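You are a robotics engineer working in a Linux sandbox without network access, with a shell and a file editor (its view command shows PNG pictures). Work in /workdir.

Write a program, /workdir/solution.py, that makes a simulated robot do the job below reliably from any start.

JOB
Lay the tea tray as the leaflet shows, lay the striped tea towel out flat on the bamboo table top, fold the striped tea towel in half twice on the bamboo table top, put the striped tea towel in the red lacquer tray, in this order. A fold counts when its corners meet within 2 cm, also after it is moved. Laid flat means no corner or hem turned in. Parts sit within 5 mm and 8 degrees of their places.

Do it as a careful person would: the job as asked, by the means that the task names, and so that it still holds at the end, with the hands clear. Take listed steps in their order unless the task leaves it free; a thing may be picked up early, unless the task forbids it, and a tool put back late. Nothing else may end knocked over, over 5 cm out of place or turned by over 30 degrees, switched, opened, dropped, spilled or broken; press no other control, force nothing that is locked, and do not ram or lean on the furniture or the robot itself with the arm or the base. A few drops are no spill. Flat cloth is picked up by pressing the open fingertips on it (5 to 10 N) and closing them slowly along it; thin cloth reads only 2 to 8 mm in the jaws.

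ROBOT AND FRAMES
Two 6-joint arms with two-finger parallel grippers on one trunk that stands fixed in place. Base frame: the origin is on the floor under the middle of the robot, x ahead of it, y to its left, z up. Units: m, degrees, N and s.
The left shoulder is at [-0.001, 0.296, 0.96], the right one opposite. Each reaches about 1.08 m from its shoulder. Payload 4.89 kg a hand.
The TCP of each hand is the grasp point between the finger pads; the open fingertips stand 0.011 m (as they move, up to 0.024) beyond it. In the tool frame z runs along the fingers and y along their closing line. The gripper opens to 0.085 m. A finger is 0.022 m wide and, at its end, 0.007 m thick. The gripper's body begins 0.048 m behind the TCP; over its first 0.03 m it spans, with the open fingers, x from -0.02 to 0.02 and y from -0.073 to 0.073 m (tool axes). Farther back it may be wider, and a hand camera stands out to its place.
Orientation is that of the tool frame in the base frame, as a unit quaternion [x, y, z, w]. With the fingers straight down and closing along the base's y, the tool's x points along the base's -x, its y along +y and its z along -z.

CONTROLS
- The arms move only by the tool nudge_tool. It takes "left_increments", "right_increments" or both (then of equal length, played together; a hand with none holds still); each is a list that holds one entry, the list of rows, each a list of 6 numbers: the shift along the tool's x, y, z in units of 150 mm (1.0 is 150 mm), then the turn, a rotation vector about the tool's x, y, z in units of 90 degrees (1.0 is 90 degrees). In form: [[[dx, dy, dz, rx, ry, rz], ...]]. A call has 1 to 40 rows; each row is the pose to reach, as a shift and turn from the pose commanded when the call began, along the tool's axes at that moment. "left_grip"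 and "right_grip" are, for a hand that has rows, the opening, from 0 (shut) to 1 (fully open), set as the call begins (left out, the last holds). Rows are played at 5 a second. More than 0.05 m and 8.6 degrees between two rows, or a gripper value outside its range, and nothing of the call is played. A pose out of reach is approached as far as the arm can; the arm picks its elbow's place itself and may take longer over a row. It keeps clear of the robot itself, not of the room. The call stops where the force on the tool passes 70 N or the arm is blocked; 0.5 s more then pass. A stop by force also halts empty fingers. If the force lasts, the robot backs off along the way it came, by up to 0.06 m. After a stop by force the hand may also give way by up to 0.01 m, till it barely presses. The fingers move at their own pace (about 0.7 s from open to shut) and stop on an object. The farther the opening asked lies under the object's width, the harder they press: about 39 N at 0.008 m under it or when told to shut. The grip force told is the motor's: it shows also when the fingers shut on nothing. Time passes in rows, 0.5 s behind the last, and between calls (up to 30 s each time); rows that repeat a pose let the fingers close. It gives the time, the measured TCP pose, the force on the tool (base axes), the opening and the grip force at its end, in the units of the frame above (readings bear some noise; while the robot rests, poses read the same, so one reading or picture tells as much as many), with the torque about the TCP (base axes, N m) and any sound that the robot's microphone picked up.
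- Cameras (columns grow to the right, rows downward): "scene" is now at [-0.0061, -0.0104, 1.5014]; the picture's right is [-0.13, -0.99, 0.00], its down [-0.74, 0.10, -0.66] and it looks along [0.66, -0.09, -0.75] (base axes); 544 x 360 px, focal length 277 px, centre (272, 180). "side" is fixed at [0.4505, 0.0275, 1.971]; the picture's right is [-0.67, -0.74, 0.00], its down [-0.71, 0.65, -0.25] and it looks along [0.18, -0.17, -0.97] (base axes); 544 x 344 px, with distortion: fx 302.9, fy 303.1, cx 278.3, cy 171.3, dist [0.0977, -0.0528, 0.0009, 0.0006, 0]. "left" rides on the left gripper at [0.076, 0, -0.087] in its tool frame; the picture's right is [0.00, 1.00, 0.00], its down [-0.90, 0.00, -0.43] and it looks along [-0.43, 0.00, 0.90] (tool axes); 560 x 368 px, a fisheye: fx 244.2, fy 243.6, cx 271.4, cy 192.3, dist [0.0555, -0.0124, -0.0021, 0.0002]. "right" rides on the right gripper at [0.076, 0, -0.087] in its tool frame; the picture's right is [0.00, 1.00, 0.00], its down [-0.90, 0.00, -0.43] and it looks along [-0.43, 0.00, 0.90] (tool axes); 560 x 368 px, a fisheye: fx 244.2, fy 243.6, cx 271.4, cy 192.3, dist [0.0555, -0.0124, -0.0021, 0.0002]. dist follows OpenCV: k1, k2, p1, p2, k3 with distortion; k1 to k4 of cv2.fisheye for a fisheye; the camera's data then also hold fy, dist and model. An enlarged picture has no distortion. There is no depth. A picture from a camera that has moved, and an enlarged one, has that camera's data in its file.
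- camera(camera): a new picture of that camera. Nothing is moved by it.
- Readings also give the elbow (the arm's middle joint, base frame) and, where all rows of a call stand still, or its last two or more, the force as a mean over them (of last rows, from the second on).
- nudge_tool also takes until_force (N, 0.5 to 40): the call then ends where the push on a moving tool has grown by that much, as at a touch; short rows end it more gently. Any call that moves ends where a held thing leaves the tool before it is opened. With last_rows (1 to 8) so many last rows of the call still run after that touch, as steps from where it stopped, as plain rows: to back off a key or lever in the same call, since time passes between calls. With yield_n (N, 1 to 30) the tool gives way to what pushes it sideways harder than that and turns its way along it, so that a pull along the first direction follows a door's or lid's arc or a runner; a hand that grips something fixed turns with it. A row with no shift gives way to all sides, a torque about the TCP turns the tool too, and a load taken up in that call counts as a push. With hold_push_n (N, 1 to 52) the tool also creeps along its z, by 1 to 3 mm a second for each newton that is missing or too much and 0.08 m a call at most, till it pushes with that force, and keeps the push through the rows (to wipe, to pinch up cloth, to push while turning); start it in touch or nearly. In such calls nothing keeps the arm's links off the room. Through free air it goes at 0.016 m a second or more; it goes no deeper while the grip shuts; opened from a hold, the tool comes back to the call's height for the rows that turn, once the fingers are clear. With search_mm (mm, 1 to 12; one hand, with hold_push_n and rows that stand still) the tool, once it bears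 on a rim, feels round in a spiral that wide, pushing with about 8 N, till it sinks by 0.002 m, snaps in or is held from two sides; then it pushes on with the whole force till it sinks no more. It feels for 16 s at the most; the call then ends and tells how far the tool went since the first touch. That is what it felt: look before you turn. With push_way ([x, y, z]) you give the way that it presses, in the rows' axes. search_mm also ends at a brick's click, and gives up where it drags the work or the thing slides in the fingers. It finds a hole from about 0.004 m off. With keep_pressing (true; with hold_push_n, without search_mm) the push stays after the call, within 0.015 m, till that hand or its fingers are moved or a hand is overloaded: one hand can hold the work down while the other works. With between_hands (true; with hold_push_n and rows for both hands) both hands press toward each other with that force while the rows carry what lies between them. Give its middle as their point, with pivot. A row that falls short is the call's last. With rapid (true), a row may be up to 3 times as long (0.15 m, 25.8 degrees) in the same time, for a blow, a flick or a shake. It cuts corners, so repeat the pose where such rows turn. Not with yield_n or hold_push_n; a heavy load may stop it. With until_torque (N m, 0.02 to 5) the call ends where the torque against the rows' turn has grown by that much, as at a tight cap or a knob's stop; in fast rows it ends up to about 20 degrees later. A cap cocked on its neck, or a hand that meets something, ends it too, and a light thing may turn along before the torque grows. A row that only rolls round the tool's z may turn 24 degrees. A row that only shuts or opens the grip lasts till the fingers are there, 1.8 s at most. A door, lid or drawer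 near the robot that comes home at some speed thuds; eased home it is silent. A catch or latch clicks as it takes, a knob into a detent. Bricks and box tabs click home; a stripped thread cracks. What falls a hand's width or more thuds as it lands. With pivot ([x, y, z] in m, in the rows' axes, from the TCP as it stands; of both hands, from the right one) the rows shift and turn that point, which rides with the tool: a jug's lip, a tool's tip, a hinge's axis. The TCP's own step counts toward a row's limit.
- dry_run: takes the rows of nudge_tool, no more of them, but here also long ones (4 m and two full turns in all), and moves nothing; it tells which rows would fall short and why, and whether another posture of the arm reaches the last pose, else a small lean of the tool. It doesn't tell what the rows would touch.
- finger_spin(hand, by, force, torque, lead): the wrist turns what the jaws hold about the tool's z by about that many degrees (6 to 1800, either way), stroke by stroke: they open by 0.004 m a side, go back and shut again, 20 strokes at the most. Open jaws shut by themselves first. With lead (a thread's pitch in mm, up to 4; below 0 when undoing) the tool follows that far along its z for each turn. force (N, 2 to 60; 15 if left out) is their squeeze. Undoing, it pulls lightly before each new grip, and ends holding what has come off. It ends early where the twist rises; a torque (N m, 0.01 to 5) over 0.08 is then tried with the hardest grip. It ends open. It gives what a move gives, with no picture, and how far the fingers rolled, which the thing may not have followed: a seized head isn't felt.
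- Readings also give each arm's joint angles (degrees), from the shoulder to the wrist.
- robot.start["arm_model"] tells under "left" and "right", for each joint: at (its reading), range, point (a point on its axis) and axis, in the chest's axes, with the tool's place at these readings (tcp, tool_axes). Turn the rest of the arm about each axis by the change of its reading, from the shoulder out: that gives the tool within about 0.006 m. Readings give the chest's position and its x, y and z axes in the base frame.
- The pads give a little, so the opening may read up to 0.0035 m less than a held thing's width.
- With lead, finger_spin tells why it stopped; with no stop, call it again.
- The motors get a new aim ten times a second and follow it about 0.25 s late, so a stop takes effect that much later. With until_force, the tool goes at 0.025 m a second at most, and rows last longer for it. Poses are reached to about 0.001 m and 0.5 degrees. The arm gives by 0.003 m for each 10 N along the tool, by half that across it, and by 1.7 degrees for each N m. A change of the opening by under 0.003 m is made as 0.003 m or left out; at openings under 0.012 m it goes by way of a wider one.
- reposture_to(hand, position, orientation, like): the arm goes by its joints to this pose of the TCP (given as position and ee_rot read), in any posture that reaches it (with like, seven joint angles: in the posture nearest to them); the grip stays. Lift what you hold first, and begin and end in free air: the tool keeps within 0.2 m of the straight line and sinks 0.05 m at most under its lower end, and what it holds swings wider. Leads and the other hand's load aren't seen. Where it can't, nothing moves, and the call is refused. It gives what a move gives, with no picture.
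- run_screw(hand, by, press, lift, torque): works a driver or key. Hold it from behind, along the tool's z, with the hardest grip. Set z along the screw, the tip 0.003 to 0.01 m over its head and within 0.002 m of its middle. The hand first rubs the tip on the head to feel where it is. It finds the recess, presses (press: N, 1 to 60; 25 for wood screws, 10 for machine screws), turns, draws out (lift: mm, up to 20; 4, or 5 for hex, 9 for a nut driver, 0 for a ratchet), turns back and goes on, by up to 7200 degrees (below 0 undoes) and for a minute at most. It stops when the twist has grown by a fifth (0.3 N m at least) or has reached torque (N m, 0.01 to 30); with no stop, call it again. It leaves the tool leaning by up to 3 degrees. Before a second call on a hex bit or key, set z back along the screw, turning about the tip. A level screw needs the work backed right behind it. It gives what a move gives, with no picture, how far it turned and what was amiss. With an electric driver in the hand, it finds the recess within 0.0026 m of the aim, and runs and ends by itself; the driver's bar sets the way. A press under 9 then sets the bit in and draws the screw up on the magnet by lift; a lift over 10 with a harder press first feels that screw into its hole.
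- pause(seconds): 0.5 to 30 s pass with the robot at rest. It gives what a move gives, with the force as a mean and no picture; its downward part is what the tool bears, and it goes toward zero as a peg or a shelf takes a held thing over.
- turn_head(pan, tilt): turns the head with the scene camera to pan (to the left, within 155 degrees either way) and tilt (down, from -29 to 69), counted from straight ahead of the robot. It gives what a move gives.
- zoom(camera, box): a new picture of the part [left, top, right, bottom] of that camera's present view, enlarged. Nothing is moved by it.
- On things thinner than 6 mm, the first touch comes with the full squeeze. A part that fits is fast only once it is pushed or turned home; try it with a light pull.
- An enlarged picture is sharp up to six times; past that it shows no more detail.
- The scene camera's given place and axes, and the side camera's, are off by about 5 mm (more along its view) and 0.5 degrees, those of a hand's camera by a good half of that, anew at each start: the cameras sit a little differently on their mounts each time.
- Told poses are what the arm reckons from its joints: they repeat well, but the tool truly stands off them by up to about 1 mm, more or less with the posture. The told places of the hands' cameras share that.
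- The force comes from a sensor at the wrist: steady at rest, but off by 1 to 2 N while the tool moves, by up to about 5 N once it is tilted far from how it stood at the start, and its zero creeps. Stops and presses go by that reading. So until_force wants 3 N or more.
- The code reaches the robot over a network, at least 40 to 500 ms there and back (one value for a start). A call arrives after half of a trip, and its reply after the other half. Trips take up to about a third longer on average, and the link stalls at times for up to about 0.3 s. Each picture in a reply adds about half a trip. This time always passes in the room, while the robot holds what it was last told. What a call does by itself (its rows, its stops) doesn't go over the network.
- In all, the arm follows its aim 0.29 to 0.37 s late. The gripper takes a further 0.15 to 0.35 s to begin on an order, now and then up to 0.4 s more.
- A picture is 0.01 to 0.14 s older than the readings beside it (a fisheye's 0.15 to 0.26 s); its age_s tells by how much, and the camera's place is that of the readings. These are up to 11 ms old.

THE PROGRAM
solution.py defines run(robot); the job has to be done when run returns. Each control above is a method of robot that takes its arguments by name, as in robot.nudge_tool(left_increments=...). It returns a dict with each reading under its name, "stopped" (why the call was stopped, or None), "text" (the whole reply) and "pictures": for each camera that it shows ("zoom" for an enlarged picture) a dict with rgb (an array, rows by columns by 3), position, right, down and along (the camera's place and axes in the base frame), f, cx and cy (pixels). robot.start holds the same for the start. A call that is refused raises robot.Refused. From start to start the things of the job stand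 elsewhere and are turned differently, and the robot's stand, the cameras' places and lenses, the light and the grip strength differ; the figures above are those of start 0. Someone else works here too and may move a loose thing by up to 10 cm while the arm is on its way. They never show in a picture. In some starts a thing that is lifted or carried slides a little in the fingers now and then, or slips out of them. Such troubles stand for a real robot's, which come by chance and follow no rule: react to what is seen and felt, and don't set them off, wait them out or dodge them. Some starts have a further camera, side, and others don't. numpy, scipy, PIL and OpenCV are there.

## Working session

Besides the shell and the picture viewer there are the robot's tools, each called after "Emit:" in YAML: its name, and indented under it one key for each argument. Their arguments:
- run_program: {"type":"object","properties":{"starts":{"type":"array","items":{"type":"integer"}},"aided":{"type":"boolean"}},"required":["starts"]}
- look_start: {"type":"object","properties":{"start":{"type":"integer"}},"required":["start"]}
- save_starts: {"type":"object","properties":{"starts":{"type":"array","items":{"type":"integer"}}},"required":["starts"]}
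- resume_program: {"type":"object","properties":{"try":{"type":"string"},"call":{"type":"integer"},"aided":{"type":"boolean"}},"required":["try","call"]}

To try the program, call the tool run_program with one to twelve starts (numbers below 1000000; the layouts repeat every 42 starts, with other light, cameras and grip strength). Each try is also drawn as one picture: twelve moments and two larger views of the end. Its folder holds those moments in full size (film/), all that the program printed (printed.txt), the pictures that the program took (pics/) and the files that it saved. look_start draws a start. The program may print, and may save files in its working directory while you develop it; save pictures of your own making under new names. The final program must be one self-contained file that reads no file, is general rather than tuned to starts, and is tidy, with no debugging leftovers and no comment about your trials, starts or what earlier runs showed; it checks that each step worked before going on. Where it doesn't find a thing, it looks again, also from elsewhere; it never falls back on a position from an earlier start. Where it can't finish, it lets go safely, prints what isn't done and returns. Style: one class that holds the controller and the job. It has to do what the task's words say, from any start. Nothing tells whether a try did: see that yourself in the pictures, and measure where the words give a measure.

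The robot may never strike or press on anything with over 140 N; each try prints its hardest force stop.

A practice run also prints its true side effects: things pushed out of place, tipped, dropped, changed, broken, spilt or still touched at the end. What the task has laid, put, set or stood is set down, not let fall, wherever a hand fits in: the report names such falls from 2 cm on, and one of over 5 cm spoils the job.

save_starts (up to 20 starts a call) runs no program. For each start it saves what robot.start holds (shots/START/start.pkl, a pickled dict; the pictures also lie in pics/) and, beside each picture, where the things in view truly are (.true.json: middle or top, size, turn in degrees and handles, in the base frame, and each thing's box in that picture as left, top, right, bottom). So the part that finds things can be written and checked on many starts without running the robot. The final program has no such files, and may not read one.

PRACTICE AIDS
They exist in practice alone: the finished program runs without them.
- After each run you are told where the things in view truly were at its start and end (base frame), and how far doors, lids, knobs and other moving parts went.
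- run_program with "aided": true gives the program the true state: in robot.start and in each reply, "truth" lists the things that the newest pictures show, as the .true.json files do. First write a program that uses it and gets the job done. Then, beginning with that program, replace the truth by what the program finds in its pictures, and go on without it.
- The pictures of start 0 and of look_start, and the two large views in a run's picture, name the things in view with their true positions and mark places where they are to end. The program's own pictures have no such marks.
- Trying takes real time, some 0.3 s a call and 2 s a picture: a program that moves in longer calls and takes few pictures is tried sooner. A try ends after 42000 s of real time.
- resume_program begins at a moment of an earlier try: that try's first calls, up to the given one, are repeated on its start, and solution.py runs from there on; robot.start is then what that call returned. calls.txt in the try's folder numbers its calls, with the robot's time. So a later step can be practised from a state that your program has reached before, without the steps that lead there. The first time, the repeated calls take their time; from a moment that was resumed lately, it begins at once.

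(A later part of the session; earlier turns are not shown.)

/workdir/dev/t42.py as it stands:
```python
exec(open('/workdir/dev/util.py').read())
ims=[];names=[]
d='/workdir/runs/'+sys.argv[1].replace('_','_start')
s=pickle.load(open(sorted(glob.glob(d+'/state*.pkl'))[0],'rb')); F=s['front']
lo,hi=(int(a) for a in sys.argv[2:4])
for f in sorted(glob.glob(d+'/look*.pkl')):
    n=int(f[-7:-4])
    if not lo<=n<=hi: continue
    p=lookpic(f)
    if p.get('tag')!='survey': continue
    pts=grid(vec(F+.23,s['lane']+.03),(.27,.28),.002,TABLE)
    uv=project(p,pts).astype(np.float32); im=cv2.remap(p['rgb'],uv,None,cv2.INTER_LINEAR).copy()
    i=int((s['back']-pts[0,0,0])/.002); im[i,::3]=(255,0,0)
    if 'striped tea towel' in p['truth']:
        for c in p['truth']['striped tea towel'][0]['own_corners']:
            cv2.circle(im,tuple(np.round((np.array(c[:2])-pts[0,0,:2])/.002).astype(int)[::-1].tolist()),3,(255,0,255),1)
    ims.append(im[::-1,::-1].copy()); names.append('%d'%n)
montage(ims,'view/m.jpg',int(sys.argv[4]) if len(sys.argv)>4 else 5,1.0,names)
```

Emit:
run_program:
  starts: [84,85,61,128,141,145,168,136,199,179,110,188]
  aided: true

```text
start 84: the program ran to its end; ended at 1477 s after 554 calls; force stops 0; side effects: none; picture: runs/059_start84/film.png
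truly, at the start (base frame, m): clay teapot middle [0.616, -0.485, 0.767], turned -85.0 degrees; teapot lid middle [0.533, -0.399, 0.754], turned -167.0 degrees; small tea cup middle [0.576, -0.161, 0.756], turned -163.0 degrees; small tea cup middle [0.538, -0.29, 0.756], turned 76.0 degrees; small tea cup middle [0.773, -0.27, 0.756], turned 49.0 degrees; striped tea towel middle [0.71, -0.041, 0.76], its own corners [[0.745, 0.074, 0.741], [0.672, -0.015, 0.742], [0.694, -0.167, 0.741], [0.753, 0.017, 0.758]], 23% lying open; bamboo table top top [0.834, -0.12, 0.74], turned -90.0 degrees; towel tray top [0.635, 0.181, 0.744], turned -89.0 degrees; red lacquer tray middle [0.635, 0.181, 0.749], turned -89.0 degrees
truly, at the end (base frame, m): clay teapot middle [0.785, -0.495, 0.785], turned -90.0 degrees; teapot lid middle [0.784, -0.496, 0.82], turned -167.0 degrees; small tea cup middle [0.75, -0.354, 0.774], turned -163.0 degrees; small tea cup middle [0.75, -0.417, 0.774], turned 76.0 degrees; small tea cup middle [0.809, -0.387, 0.774], turned 49.0 degrees; striped tea towel middle [0.638, 0.189, 0.748], its own corners [[0.708, 0.272, 0.749], [0.698, 0.271, 0.758], [0.712, 0.268, 0.745], [0.709, 0.27, 0.748]], 26% lying open; bamboo table top top [0.834, -0.12, 0.74], turned -90.0 degrees; towel tray top [0.635, 0.181, 0.744], turned -89.0 degrees; red lacquer tray middle [0.635, 0.181, 0.749], turned -89.0 degrees; tea tray middle [0.784, -0.435, 0.751], turned -90.0 degrees

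start 85: the program ran to its end; ended at 1895 s after 736 calls; force stops 0; side effects: none; picture: runs/059_start85/film.png
truly, at the start (base frame, m): clay teapot middle [0.612, -0.509, 0.767], turned -91.0 degrees; teapot lid middle [0.52, -0.518, 0.754], turned 174.0 degrees; small tea cup middle [0.673, -0.272, 0.756], turned -68.0 degrees; small tea cup middle [0.524, -0.298, 0.756], turned -47.0 degrees; small tea cup middle [0.536, -0.39, 0.756], turned 178.0 degrees; striped tea towel middle [0.709, -0.121, 0.761], its own corners [[0.694, -0.012, 0.741], [0.674, -0.132, 0.741], [0.745, -0.236, 0.741], [0.816, -0.028, 0.752]], 24% lying open; bamboo table top top [0.784, -0.12, 0.74], turned -90.0 degrees; towel tray top [0.742, 0.211, 0.744], turned -95.0 degrees; red lacquer tray middle [0.742, 0.211, 0.749], turned -95.0 degrees; tea tray middle [0.734, -0.435, 0.751], turned -90.0 degrees
truly, at the end (base frame, m): clay teapot middle [0.734, -0.496, 0.785], turned -90.0 degrees; teapot lid middle [0.735, -0.495, 0.82], turned 174.0 degrees; small tea cup middle [0.76, -0.388, 0.774], turned -69.0 degrees; small tea cup middle [0.702, -0.355, 0.774], turned -48.0 degrees; small tea cup middle [0.7, -0.418, 0.774], turned 178.0 degrees; striped tea towel middle [0.63, -0.122, 0.744], its own corners [[0.79, -0.008, 0.741], [0.442, -0.007, 0.741], [0.482, -0.163, 0.742], [0.809, -0.216, 0.743]], 74% lying open; bamboo table top top [0.784, -0.12, 0.74], turned -90.0 degrees; towel tray top [0.742, 0.211, 0.744], turned -95.0 degrees; red lacquer tray middle [0.742, 0.211, 0.749], turned -95.0 degrees

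start 61: the program ran to its end; ended at 567 s after 263 calls; force stops 0; side effects: none; picture: runs/059_start61/film.png
truly, at the start (base frame, m): clay teapot middle [0.632, -0.494, 0.767], turned -88.0 degrees; teapot lid middle [0.543, -0.584, 0.754], turned -86.0 degrees; small tea cup middle [0.542, -0.481, 0.756], turned 132.0 degrees; small tea cup middle [0.615, -0.229, 0.756], turned 90.0 degrees; small tea cup middle [0.611, -0.332, 0.756], turned -23.0 degrees; striped tea towel middle [0.734, -0.141, 0.761], its own corners [[0.762, -0.027, 0.741], [0.686, -0.136, 0.741], [0.709, -0.246, 0.741], [0.781, -0.075, 0.741]], 20% lying open; bamboo table top top [0.834, -0.17, 0.74], turned -90.0 degrees; towel tray top [0.64, 0.129, 0.744], turned -89.0 degrees; red lacquer tray middle [0.64, 0.129, 0.749], turned -89.0 degrees; tea tray middle [0.784, -0.485, 0.751], turned -90.0 degrees
truly, at the end (base frame, m): clay teapot middle [0.784, -0.542, 0.785], turned -90.0 degrees; teapot lid middle [0.783, -0.542, 0.82], turned -86.0 degrees; small tea cup middle [0.75, -0.47, 0.774], turned 132.0 degrees; small tea cup middle [0.749, -0.408, 0.774], turned 94.0 degrees; small tea cup middle [0.811, -0.437, 0.774], turned -22.0 degrees; striped tea towel middle [0.638, 0.137, 0.748], its own corners [[0.705, 0.219, 0.745], [0.7, 0.222, 0.748], [0.715, 0.218, 0.747], [0.705, 0.219, 0.749]], 26% lying open; bamboo table top top [0.834, -0.17, 0.74], turned -90.0 degrees; towel tray top [0.64, 0.129, 0.744], turned -89.0 degrees; red lacquer tray middle [0.64, 0.129, 0.749], turned -89.0 degrees; tea tray middle [0.784, -0.485, 0.751], turned -90.0 degrees

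start 128: the program ran to its end; ended at 2001 s after 788 calls; force stops 0; side effects: none; picture: runs/059_start128/film.png
truly, at the start (base frame, m): clay teapot middle [0.604, -0.494, 0.767], turned -87.0 degrees; teapot lid middle [0.499, -0.543, 0.754], turned -34.0 degrees; small tea cup middle [0.503, -0.316, 0.756], turned -95.0 degrees; small tea cup middle [0.572, -0.367, 0.756], turned -180.0 degrees; small tea cup middle [0.616, -0.247, 0.756], turned -159.0 degrees; striped tea towel middle [0.78, -0.132, 0.759], its own corners [[0.768, -0.012, 0.741], [0.74, -0.129, 0.742], [0.78, -0.25, 0.741], [0.836, -0.078, 0.76]], 22% lying open; bamboo table top top [0.784, -0.12, 0.74], turned -90.0 degrees; towel tray top [0.639, 0.199, 0.744], turned -103.0 degrees; red lacquer tray middle [0.639, 0.199, 0.749], turned -103.0 degrees; tea tray middle [0.734, -0.435, 0.751], turned -90.0 degrees
truly, at the end (base frame, m): clay teapot middle [0.733, -0.494, 0.785], turned -90.0 degrees; teapot lid middle [0.732, -0.494, 0.82], turned -33.0 degrees; small tea cup middle [0.699, -0.356, 0.774], turned -95.0 degrees; small tea cup middle [0.759, -0.388, 0.774], turned -179.0 degrees; small tea cup middle [0.701, -0.418, 0.774], turned -159.0 degrees; striped tea towel middle [0.627, -0.123, 0.743], its own corners [[0.794, -0.262, 0.753], [0.477, -0.278, 0.741], [0.442, 0.011, 0.741], [0.792, 0.019, 0.747]], 91% lying open; bamboo table top top [0.784, -0.12, 0.74], turned -90.0 degrees; towel tray top [0.639, 0.199, 0.744], turned -103.0 degrees; red lacquer tray middle [0.639, 0.199, 0.749], turned -103.0 degrees

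start 141: the program ran to its end; ended at 1939 s after 782 calls; force stops 0; side effects: none; picture: runs/059_start141/film.png
truly, at the start (base frame, m): clay teapot middle [0.6, -0.49, 0.767], turned -90.0 degrees; teapot lid middle [0.509, -0.261, 0.754], turned 174.0 degrees; small tea cup middle [0.521, -0.418, 0.756], turned 170.0 degrees; small tea cup middle [0.614, -0.352, 0.756], turned 161.0 degrees; small tea cup middle [0.492, -0.526, 0.756], turned 140.0 degrees; striped tea towel middle [0.689, -0.174, 0.761], its own corners [[0.697, -0.067, 0.741], [0.645, -0.171, 0.741], [0.699, -0.297, 0.741], [0.8, -0.113, 0.741]], 25% lying open; bamboo table top top [0.784, -0.12, 0.74], turned -90.0 degrees; towel tray top [0.617, 0.18, 0.744], turned -109.0 degrees; red lacquer tray middle [0.617, 0.18, 0.749], turned -109.0 degrees
truly, at the end (base frame, m): clay teapot middle [0.735, -0.495, 0.785], turned -90.0 degrees; teapot lid middle [0.736, -0.495, 0.82], turned 174.0 degrees; small tea cup middle [0.7, -0.419, 0.774], turned 170.0 degrees; small tea cup middle [0.76, -0.388, 0.774], turned 160.0 degrees; small tea cup middle [0.702, -0.357, 0.774], turned 140.0 degrees; striped tea towel middle [0.622, 0.188, 0.749], its own corners [[0.718, 0.247, 0.749], [0.716, 0.247, 0.748], [0.713, 0.243, 0.745], [0.706, 0.245, 0.745]], 26% lying open; bamboo table top top [0.784, -0.12, 0.74], turned -90.0 degrees; towel tray top [0.617, 0.18, 0.744], turned -109.0 degrees; red lacquer tray middle [0.617, 0.18, 0.749], turned -109.0 degrees; tea tray middle [0.734, -0.435, 0.751], turned -90.0 degrees

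start 145: the program ran to its end; ended at 595 s after 263 calls; force stops 0; side effects: none; picture: runs/059_start145/film.png
truly, at the start (base frame, m): clay teapot middle [0.632, -0.494, 0.767], turned -88.0 degrees; teapot lid middle [0.543, -0.584, 0.754], turned -86.0 degrees; small tea cup middle [0.542, -0.481, 0.756], turned 132.0 degrees; small tea cup middle [0.615, -0.229, 0.756], turned 90.0 degrees; small tea cup middle [0.611, -0.332, 0.756], turned -23.0 degrees; striped tea towel middle [0.734, -0.141, 0.761], its own corners [[0.762, -0.027, 0.741], [0.686, -0.136, 0.741], [0.709, -0.246, 0.741], [0.781, -0.075, 0.741]], 20% lying open; bamboo table top top [0.834, -0.17, 0.74], turned -90.0 degrees; towel tray top [0.64, 0.129, 0.744], turned -89.0 degrees; red lacquer tray middle [0.64, 0.129, 0.749], turned -89.0 degrees; tea tray middle [0.784, -0.485, 0.751], turned -90.0 degrees
truly, at the end (base frame, m): clay teapot middle [0.784, -0.545, 0.785], turned -90.0 degrees; teapot lid middle [0.784, -0.545, 0.82], turned -86.0 degrees; small tea cup middle [0.75, -0.468, 0.774], turned 132.0 degrees; small tea cup middle [0.751, -0.408, 0.774], turned 90.0 degrees; small tea cup middle [0.809, -0.438, 0.774], turned -22.0 degrees; striped tea towel middle [0.643, 0.133, 0.749], its own corners [[0.715, 0.218, 0.749], [0.703, 0.216, 0.748], [0.712, 0.215, 0.759], [0.711, 0.218, 0.751]], 26% lying open; bamboo table top top [0.834, -0.17, 0.74], turned -90.0 degrees; towel tray top [0.64, 0.129, 0.744], turned -89.0 degrees; red lacquer tray middle [0.64, 0.129, 0.749], turned -89.0 degrees; tea tray middle [0.784, -0.485, 0.751], turned -90.0 degrees

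start 168: the program ran to its end; ended at 2004 s after 815 calls; force stops 0; side effects: none; picture: runs/059_start168/film.png
truly, at the start (base frame, m): clay teapot middle [0.616, -0.485, 0.767], turned -85.0 degrees; teapot lid middle [0.533, -0.399, 0.754], turned -167.0 degrees; small tea cup middle [0.576, -0.161, 0.756], turned -163.0 degrees; small tea cup middle [0.538, -0.29, 0.756], turned 76.0 degrees; small tea cup middle [0.773, -0.27, 0.756], turned 49.0 degrees; striped tea towel middle [0.71, -0.041, 0.76], its own corners [[0.745, 0.074, 0.741], [0.672, -0.015, 0.742], [0.694, -0.167, 0.741], [0.753, 0.017, 0.758]], 23% lying open; bamboo table top top [0.834, -0.12, 0.74], turned -90.0 degrees; towel tray top [0.635, 0.181, 0.744], turned -89.0 degrees; red lacquer tray middle [0.635, 0.181, 0.749], turned -89.0 degrees
truly, at the end (base frame, m): clay teapot middle [0.786, -0.494, 0.785], turned -90.0 degrees; teapot lid middle [0.786, -0.493, 0.82], turned -166.0 degrees; small tea cup middle [0.751, -0.355, 0.774], turned -163.0 degrees; small tea cup middle [0.751, -0.418, 0.774], turned 75.0 degrees; small tea cup middle [0.81, -0.387, 0.774], turned 50.0 degrees; striped tea towel middle [0.676, -0.114, 0.742], its own corners [[0.856, -0.255, 0.741], [0.512, -0.264, 0.743], [0.5, 0.029, 0.753], [0.833, 0.01, 0.741]], 93% lying open; bamboo table top top [0.834, -0.12, 0.74], turned -90.0 degrees; towel tray top [0.635, 0.181, 0.744], turned -89.0 degrees; red lacquer tray middle [0.635, 0.181, 0.749], turned -89.0 degrees

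start 136: the program ran to its end; ended at 1913 s after 781 calls; force stops 0; side effects: none; picture: runs/059_start136/film.png
truly, at the start (base frame, m): clay teapot middle [0.588, -0.505, 0.767], turned -95.0 degrees; teapot lid middle [0.584, -0.177, 0.754], turned 152.0 degrees; small tea cup middle [0.484, -0.36, 0.756], turned -58.0 degrees; small tea cup middle [0.478, -0.531, 0.756], turned -94.0 degrees; small tea cup middle [0.648, -0.265, 0.756], turned -70.0 degrees; striped tea towel middle [0.736, -0.092, 0.759], its own corners [[0.753, 0.025, 0.741], [0.695, -0.087, 0.741], [0.733, -0.199, 0.741], [0.859, -0.025, 0.741]], 26% lying open; towel tray top [0.689, 0.199, 0.744], turned -96.0 degrees; red lacquer tray middle [0.689, 0.199, 0.749], turned -96.0 degrees
truly, at the end (base frame, m): clay teapot middle [0.734, -0.495, 0.785], turned -90.0 degrees; teapot lid middle [0.735, -0.496, 0.82], turned 152.0 degrees; small tea cup middle [0.7, -0.418, 0.774], turned -58.0 degrees; small tea cup middle [0.702, -0.357, 0.774], turned -64.0 degrees; small tea cup middle [0.759, -0.386, 0.774], turned -71.0 degrees; striped tea towel middle [0.599, -0.25, 0.757], its own corners [[0.596, -0.134, 0.741], [0.53, -0.175, 0.741], [0.567, -0.204, 0.761], [0.592, -0.215, 0.768]], 22% lying open; bamboo table top top [0.784, -0.12, 0.74], turned -90.0 degrees; towel tray top [0.689, 0.199, 0.744], turned -96.0 degrees; red lacquer tray middle [0.689, 0.199, 0.749], turned -96.0 degrees

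start 199: the program ran to its end; ended at 1806 s after 735 calls; force stops 0; side effects: none; picture: runs/059_start199/film.png
truly, at the start (base frame, m): clay teapot middle [0.705, -0.525, 0.767], turned -81.0 degrees; teapot lid middle [0.597, -0.575, 0.754], turned -110.0 degrees; small tea cup middle [0.609, -0.47, 0.756], turned -90.0 degrees; small tea cup middle [0.588, -0.355, 0.756], turned 156.0 degrees; small tea cup middle [0.692, -0.287, 0.756], turned -22.0 degrees; striped tea towel middle [0.773, -0.124, 0.759], its own corners [[0.764, -0.008, 0.741], [0.745, -0.134, 0.741], [0.798, -0.23, 0.741], [0.893, -0.062, 0.749]], 24% lying open; bamboo table top top [0.884, -0.17, 0.74], turned -90.0 degrees; towel tray top [0.828, 0.135, 0.744], turned -105.0 degrees; red lacquer tray middle [0.828, 0.135, 0.749], turned -105.0 degrees
truly, at the end (base frame, m): clay teapot middle [0.834, -0.545, 0.785], turned -90.0 degrees; teapot lid middle [0.834, -0.546, 0.82], turned -109.0 degrees; small tea cup middle [0.859, -0.439, 0.774], turned -90.0 degrees; small tea cup middle [0.801, -0.407, 0.774], turned 156.0 degrees; small tea cup middle [0.802, -0.471, 0.774], turned -22.0 degrees; striped tea towel middle [0.832, 0.14, 0.749], its own corners [[0.92, 0.205, 0.755], [0.91, 0.203, 0.764], [0.918, 0.205, 0.745], [0.915, 0.208, 0.747]], 26% lying open; bamboo table top top [0.884, -0.17, 0.74], turned -90.0 degrees; towel tray top [0.828, 0.135, 0.744], turned -105.0 degrees; red lacquer tray middle [0.828, 0.135, 0.749], turned -105.0 degrees; tea tray middle [0.834, -0.485, 0.751], turned -90.0 degrees

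start 179: the program ran to its end; ended at 2011 s after 824 calls; force stops 0; side effects: none; picture: runs/059_start179/film.png
truly, at the start (base frame, m): clay teapot middle [0.569, -0.492, 0.767], turned -92.0 degrees; teapot lid middle [0.475, -0.537, 0.754], turned 150.0 degrees; small tea cup middle [0.521, -0.37, 0.756], turned -5.0 degrees; small tea cup middle [0.493, -0.226, 0.756], turned -169.0 degrees; small tea cup middle [0.609, -0.314, 0.756], turned -73.0 degrees; striped tea towel middle [0.639, -0.099, 0.761], its own corners [[0.674, 0.008, 0.741], [0.6, -0.09, 0.741], [0.616, -0.218, 0.741], [0.745, -0.041, 0.741]], 24% lying open; bamboo table top top [0.784, -0.12, 0.74], turned -90.0 degrees; towel tray top [0.645, 0.168, 0.744], turned -83.0 degrees; red lacquer tray middle [0.645, 0.168, 0.749], turned -83.0 degrees; tea tray middle [0.734, -0.435, 0.751], turned -90.0 degrees
truly, at the end (base frame, m): clay teapot middle [0.732, -0.492, 0.785], turned -87.0 degrees; teapot lid middle [0.731, -0.491, 0.82], turned 151.0 degrees; small tea cup middle [0.7, -0.417, 0.774], turned -5.0 degrees; small tea cup middle [0.7, -0.355, 0.774], turned -169.0 degrees; small tea cup middle [0.76, -0.386, 0.774], turned -73.0 degrees; striped tea towel middle [0.631, -0.115, 0.742], its own corners [[0.458, -0.268, 0.741], [0.805, -0.242, 0.751], [0.805, 0.037, 0.743], [0.475, 0.0, 0.771]], 95% lying open; bamboo table top top [0.784, -0.12, 0.74], turned -90.0 degrees; towel tray top [0.645, 0.168, 0.744], turned -83.0 degrees; red lacquer tray middle [0.645, 0.168, 0.749], turned -83.0 degrees; leaflet middle [0.957, -0.277, 0.873], turned -85.0 degrees

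start 110: the program ran to its end; ended at 2155 s after 812 calls; force stops 0; side effects: none; picture: runs/059_start110/film.png
truly, at the start (base frame, m): clay teapot middle [0.673, -0.514, 0.767], turned -75.0 degrees; teapot lid middle [0.579, -0.516, 0.754], turned 167.0 degrees; small tea cup middle [0.566, -0.258, 0.756], turned 96.0 degrees; small tea cup middle [0.601, -0.359, 0.756], turned -93.0 degrees; small tea cup middle [0.725, -0.304, 0.756], turned -47.0 degrees; striped tea towel middle [0.773, -0.127, 0.758], its own corners [[0.792, -0.015, 0.741], [0.73, -0.116, 0.742], [0.764, -0.24, 0.741], [0.821, -0.072, 0.751]], 22% lying open; bamboo table top top [0.884, -0.17, 0.74], turned -90.0 degrees; towel tray top [0.723, 0.145, 0.744], turned -100.0 degrees; red lacquer tray middle [0.723, 0.145, 0.749], turned -100.0 degrees
truly, at the end (base frame, m): clay teapot middle [0.835, -0.544, 0.785], turned -90.0 degrees; teapot lid middle [0.836, -0.544, 0.82], turned 167.0 degrees; small tea cup middle [0.799, -0.406, 0.774], turned 95.0 degrees; small tea cup middle [0.801, -0.468, 0.774], turned -93.0 degrees; small tea cup middle [0.859, -0.438, 0.774], turned -47.0 degrees; striped tea towel middle [0.736, -0.147, 0.746], its own corners [[0.797, -0.049, 0.746], [0.788, -0.049, 0.741], [0.711, -0.165, 0.764], [0.809, -0.063, 0.745]], 26% lying open; bamboo table top top [0.884, -0.17, 0.74], turned -90.0 degrees; towel tray top [0.723, 0.145, 0.744], turned -100.0 degrees; red lacquer tray middle [0.723, 0.145, 0.749], turned -100.0 degrees; leaflet middle [1.018, -0.355, 0.873], turned -90.0 degrees

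start 188: the program ran to its end; ended at 1865 s after 707 calls; force stops 0; side effects: none; picture: runs/059_start188/film.png
truly, at the start (base frame, m): clay teapot middle [0.634, -0.532, 0.767], turned -67.0 degrees; teapot lid middle [0.526, -0.587, 0.754], turned -65.0 degrees; small tea cup middle [0.56, -0.379, 0.756], turned -168.0 degrees; small tea cup middle [0.669, -0.343, 0.756], turned 90.0 degrees; small tea cup middle [0.652, -0.415, 0.756], turned -90.0 degrees; striped tea towel middle [0.719, -0.133, 0.763], its own corners [[0.761, -0.028, 0.741], [0.679, -0.122, 0.741], [0.7, -0.248, 0.741], [0.835, -0.099, 0.766]], 22% lying open; bamboo table top top [0.834, -0.17, 0.74], turned -90.0 degrees; towel tray top [0.641, 0.124, 0.744], turned -98.0 degrees; red lacquer tray middle [0.641, 0.124, 0.749], turned -98.0 degrees
truly, at the end (base frame, m): clay teapot middle [0.784, -0.544, 0.785], turned -90.0 degrees; teapot lid middle [0.785, -0.543, 0.82], turned -65.0 degrees; small tea cup middle [0.752, -0.404, 0.774], turned -168.0 degrees; small tea cup middle [0.751, -0.468, 0.774], turned 90.0 degrees; small tea cup middle [0.81, -0.438, 0.774], turned -91.0 degrees; striped tea towel middle [0.605, -0.262, 0.744], its own corners [[0.538, -0.483, 0.762], [0.707, -0.225, 0.745], [0.539, -0.031, 0.746], [0.731, -0.29, 0.747]], 53% lying open; bamboo table top top [0.834, -0.17, 0.74], turned -90.0 degrees; towel tray top [0.641, 0.124, 0.744], turned -98.0 degrees; red lacquer tray middle [0.641, 0.124, 0.749], turned -98.0 degrees; leaflet middle [1.007, -0.27, 0.873], turned -96.0 degrees
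```

```bash
cd /workdir; python3 dev/f5.py 059 | cut -c1-1100
```

```text
61: TEA@92 D O F flat@150 h7 h7 h6 q11 q12 q14 q14 q16 TEA@260 **END@261 1161s**
     
84: TEA@92 D O F flat@150 s flat@161 h15X [176: the fold came out uneven.] p p D O D O D O D O D O F D O F flat@420 s flat@431 h14 h14 h14 h14 h14 q25/14 q22/14 q26/14 q19/14 TEA@551 **END@552 3749s**
     
85: TEA@92 D O D O D p D p D O F flat@266 h9 h9 h8 q21/19 q21/19 q21/21 q22/21 [363: the fingers missed the towel's end.] p p p p p D p D O F flat@517 h14 h14 h14 h14 q16 q14X [591: the fold came out uneven.] p p D O D O D O D O KeyError: 'time'
110: TEA@104 D O F flat@162 s flat@173 O F flat@211 s flat@222 D [243: the towel has left the fingers.] p D O F flat@312 s flat@323 O F flat@361 s D O F flat@425 s s D O F flat@497 s O F flat@546 s D O F [607: the towel would not lie flat.] p flat@612 h33/32 h33/32 h25/25 q69/69X [664: the fold came out uneven.] p p D O F flat@735 s flat@746 h27/26 h27/27 h26/26 h27/27 q146/144X [808: the fold came out uneven.] p KeyError: 'time'
128: TEA@88 D O F O F flat@184 s D O F D O F flat@301 s s s flat@328 D O F flat@381 s s O F D O D O [504: the towel has left the fingers.] p D O F flat@568 s flat@579 O F [614: the towel would not lie flat.] p flat@619 s s flat@638 O F O F flat@714 s D [746: the towel has left the fingers.] p D O KeyError: 'time'
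136: TEA@93 D O F flat@151 s flat@162 h14 h7 h7 q15 q16/13 q21/9 q13X [257: the towel came to lie untidily in the] p p p p p D O D D p p [434: the fingers got no hold of the towel.] p p p D O F O F flat@556 h7 h7 h12 q13 q19/14X [620: the fold came out uneven.] p p p D O F flat@704 h8 h9 h10 q24/24X [756: the fold came out uneven.] p p KeyError: 'time'
141: TEA@93 D O F flat@151 s O [183: the towel has left the fingers.] p D O D O D O D O F flat@337 s s flat@356 h14 h13 h15 q10X [408: the fold came out uneven.] p p D O D O [492: the towel has left the fingers.] p D O F flat@556 [562: the towel has left the fingers.] p p p D O F flat@667 s flat@678 h7 h8 h9 q22/15 q21/14 q22/17 q13 TEA@779 **END@780 5363s**
     
145: TEA@92 D O F flat@150 h17/17 h17/17 h17/17 q14 q13 q19/14 q18/13 q14 TEA@260 **END@261 1160s**
     
168: TEA@126 D p D O F O F D O F D O F D O D O F O F [485: the towel has left the fingers.] p D O F D O F D O F [651: the towel would not lie flat.] p O F O F D O F D O KeyError: 'time'
179: TEA@160 D O D O F flat@248 s flat@259 h16 h16 h16 q9X [311: the fold came out uneven.] p p p D O F flat@402 s flat@413 h17/12 h20/13 h18/12 q14 q27/23X [477: the fold came out uneven.] p p p D p D O D O D p D p D p D p D p D O D O F KeyError: 'time'
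188: TEA@92 D O F flat@150 s s s flat@177 O F flat@215 s s flat@234 h12 h12 h12 q48/48X [286: the fold came out uneven.] p p p p p D p D O D p D p p p p p D p D O F O F flat@673 s s flat@692 D KeyError: 'time'
199: TEA@107 D O D O D O F O F flat@263 h4 h4X [288: the fold came out uneven.] p p p D O F O F D O F flat@477 h13 h14X [502: the fold came out uneven.] p p D p D O D O F flat@631 h7 h5 h16/8 q17/8 q16 q25/5 q21/10 TEA@732 **END@733 4843s**
     
```

```bash
cd /workdir; for d in runs/059_start*; do grep -B1 "SHEET False" $d/log.txt | grep -A1 "check[12]" | grep -v "^--" | sed -E 's/\|[0-9]+s\|[0-9]+//; s/\.0([],])/\1/g; s/,//g' | cut -c1-120 | paste - - | sed "s|^|${d#runs/059_start} |"; done
```

```text
110 [664] TOWEL check2 [[278 588 6] [272 591 1] [229 554 4] [290 586 1]] 0.27 0.78 [0.0196 0.0848]	[664] SHEET False ([155 181 152 180] 0.0014 [1 10 9 8]) area 1.056
110 [808] TOWEL check2 [[264 590 6] [255 590 1] [178 474 24] [276 576 5]] 0.26 0.777 [0.0196 0.0852]	[808] SHEET False ([150 182 149 181] 0.0016 [2 10 11 3]) area 1.037
136 [257] TOWEL check2 [[345 866 5] [344 869 7] [341 870 7] [337 872 13]] 0.24 0.765 [0.0217 0.0851]	[257] SHEET False ([132 182 134 181] 0.0016 [2 3 5 1]) area 0.935
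136 [620] TOWEL check2 [[77 514 9] [75 519 16] [83 527 1] [83 524 3]] 0.25 0.762 [0.0847 0.0851]	[620] SHEET False ([176 154 186 142] 0.0017 [2 1 20 1]) area 1.018
136 [756] TOWEL check2 [[270 594 2] [268 595 1] [287 581 3] [282 580 1]] 0.26 0.767 [0.0199 0.0851]	[756] SHEET False ([142 187 151 179] 0.0041 [2 3 13 4]) area 1.022
141 [408] TOWEL check2 [[278 579 4] [272 576 7] [279 583 6] [281 579 6]] 0.25 0.768 [0.0195 0.0851]	[408] SHEET False ([151 183 131 181] 0.0023 [5 10 5 2]) area 0.980
179 [311] TOWEL check2 [[277 568 3] [269 567 8] [278 567 10] [275 568 12]] 0.24 0.762 [0.0197 0.0853]	[311] SHEET False ([132 179 140 178] 0.0017 [3 1 3 3]) area 0.936
179 [477] TOWEL check2 [[78 514 3] [82 507 11] [80 528 7] [81 505 21]] 0.27 0.761 [0.0853 0.0853]	[477] SHEET False ([175 152 179 164] 0.0021 [3 4 8 5]) area 1.068
188 [286] TOWEL check2 [[260 562 5] [257 562 4] [278 541 11] [281 520 1]] 0.26 0.769 [0.0201 0.0852]	[286] SHEET False ([142 197 156 179] 0.002 [2 5 20 0]) area 1.063
199 [288] TOWEL check1 [[30 587 4] [33 587 1] [326 556 5] [324 555 7]] 0.51 0.752 [0.0851 0.0851]	[288] SHEET False ([293 176 310 180] 0.0073 [1 1 3 3]) area 1.026
199 [502] TOWEL check1 [[24 582 1] [33 582 3] [321 557 13] [317 562 1]] 0.51 0.753 [0.0851 0.0851]	[502] SHEET False ([289 174 314 179] 0.0039 [2 0 5 3]) area 1.019
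84 [176] TOWEL check1 [[39 621 1] [42 610 11] [36 317 1] [35 324 1]] 0.52 0.751 [0.0226 0.0851]	[176] SHEET False ([177 295 178 311] 0.0033 [7 1 2 4]) area 1.027
85 [591] TOWEL check2 [[71 524 1] [77 517 12] [77 525 5] [83 528 8]] 0.25 0.76 [0.0851 0.0851]	[591] SHEET False ([176 135 180 152] 0.0024 [4 2 0 9]) area 0.982
```

```bash
cd /workdir; cat dev/t45.py | head -20; cat dev/t50.py | head; cat dev/lk2.py | head -30
```

```text
exec(open('/workdir/dev/util.py').read())
# crop RUN_START:n,n  x y r (relative to front, wall)
a=sys.argv; ims=[];lab=[]
for spec in a[2:]:
    r,ns,xy=spec.split(':'); x,y,rad=map(float,xy.split(','))
    d=f'/workdir/runs/{r.replace("_","_start")}'
    S=pickle.load(open(sorted(glob.glob(d+'/state*.pkl'))[0],'rb'))
    for n in ns.split(','):
        p=lookpic(d+f'/look{int(n):03d}.pkl'); pts=grid(vec(S['front']+x/1000,S['wall']+y/1000),rad/1000,rad/200000,TABLE+.002)
        t,s=sample(p,pts); ims.append(flip(disp(t))); lab.append(r+':'+n)
montage(ims,'/workdir/view/m.jpg',int(a[1]),1,lab)
# close-ups of the corner stack with true corners
exec(open('/workdir/dev/util.py').read())
ims=[];names=[]
for d in sorted(sum((glob.glob('/workdir/runs/'+a+'_start*') for a in sys.argv[2:]),[])):
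    for f in sorted(glob.glob(d+'/look*.pkl')):
        p=pickle.load(open(f,'rb'))
        if p['tag']!='close': continue
        p=lookpic(f)
        if 'striped tea towel' not in p['truth']: continue
        C=np.array(p['truth']['striped tea towel'][0]['own_corners'])
# usage: lk2.py cols width run:lo-hi ...
exec(open('/workdir/dev/util.py').read())
a=sys.argv; w=int(a[2]); L=[]
for spec in a[3:]:
    r,g=spec.split(':'); lo,hi=map(int,(g.split('-')*2)[:2])
    L+=[lookpic(f) for f in sorted(glob.glob(f'/workdir/runs/{r.replace("_","_start")}/look*.pkl')) if lo<=int(f.split('look')[-1][:-4])<=hi]
im=lambda p:cv2.resize(p['rgb'],(w,w*p['rgb'].shape[0]//p['rgb'].shape[1]),interpolation=cv2.INTER_AREA)
montage([im(p) for p in L],'view/m.jpg',int(a[1]),1,[p['file'].split('start')[-1][:-4].replace('look','')+' '+p['tag'] for p in L])
```

```bash
cd /workdir; python3 dev/t45.py 4 059_110:664,808:210,500,130 059_136:257:270,790,130 059_136:620:160,450,130 059_136:756:210,500,130 059_141:408:210,500,130 059_179:311:210,490,130 059_179:477:160,450,130 059_188:286:210,480,130 059_199:288,502:175,500,170 059_85:591:160,450,130
```

```text
(no output)
```

View /workdir/view/m.jpg

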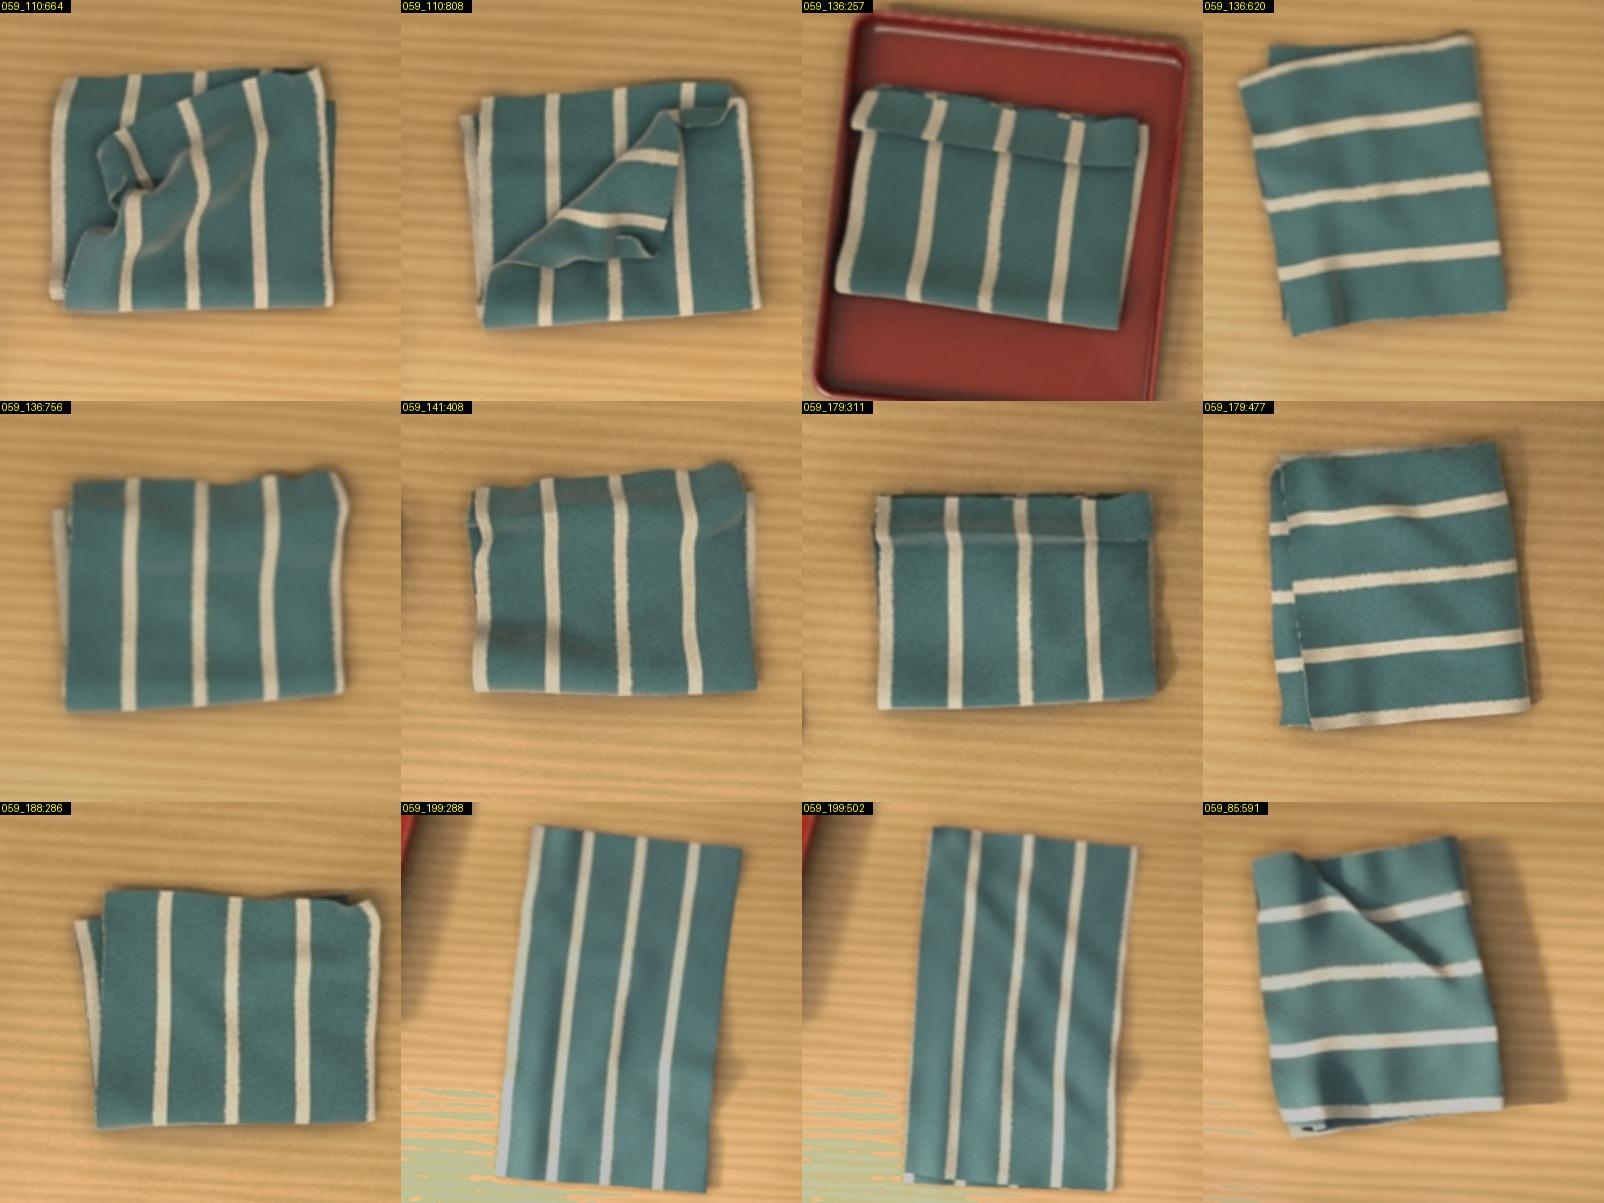

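```bash
cd /workdir; python3 dev/t42.py 059_168 120 620 6; grep "SHEET" runs/059_start168/log.txt | sed -E 's/\|[0-9]+s\|[0-9]+//; s/\.0([],])/\1/g; s/,//g' | awk '$NF>0.9' | cut -c1-90
```

```text
[189] SHEET False ([359 281 356 315] 0.0088 [3 5 3 14]) area 1.012
[212] SHEET False ([364 288 363 310] 0.007 [4 3 3 9]) area 1.035
[227] SHEET False ([330 285 329 300] 0.0127 [2 1 2 5]) area 0.925
[250] SHEET False ([359 290 364 310] 0.007 [8 2 5 9]) area 1.031
[280] SHEET False ([368 259 330 312] 0.0092 [13 3 2 8]) area 0.945
[303] SHEET False ([364 287 360 313] 0.0077 [7 1 3 11]) area 1.033
[333] SHEET False ([369 264 336 312] 0.0095 [12 3 4 9]) area 0.962
[356] SHEET False ([363 285 358 317] 0.0067 [8 2 4 14]) area 1.030
[439] SHEET False ([356 261 362 273] 0.0137 [2 4 4 9]) area 0.919
[477] SHEET False ([351 262 361 279] 0.0089 [25 7 3 6]) area 0.907
[525] SHEET False ([329 246 378 317] 0.0123 [15 3 12 19]) area 0.936
[548] SHEET False ([344 288 373 300] 0.0148 [22 1 7 8]) area 0.998
[578] SHEET False ([335 258 354 302] 0.0114 [4 2 4 11]) area 0.923
[601] SHEET False ([365 283 370 307] 0.0153 [15 1 1 8]) area 1.033
[656] SHEET False ([351 289 371 300] 0.0145 [2 1 2 6]) area 1.018
[671] SHEET False ([349 287 338 298] 0.0088 [2 2 1 9]) area 0.955
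[694] SHEET False ([349 291 368 301] 0.0128 [0 1 3 10]) area 1.014
[709] SHEET False ([347 292 342 297] 0.0137 [1 7 4 7]) area 0.968
[732] SHEET False ([352 294 369 301] 0.0143 [1 5 2 8]) area 1.029
[762] SHEET False ([326 262 378 287] 0.0099 [10 2 4 12]) area 0.922
[785] SHEET False ([354 289 352 292] 0.0146 [5 4 4 1]) area 0.980
[815] SHEET False ([333 270 365 303] 0.0117 [1 4 10 6]) area 0.957
```

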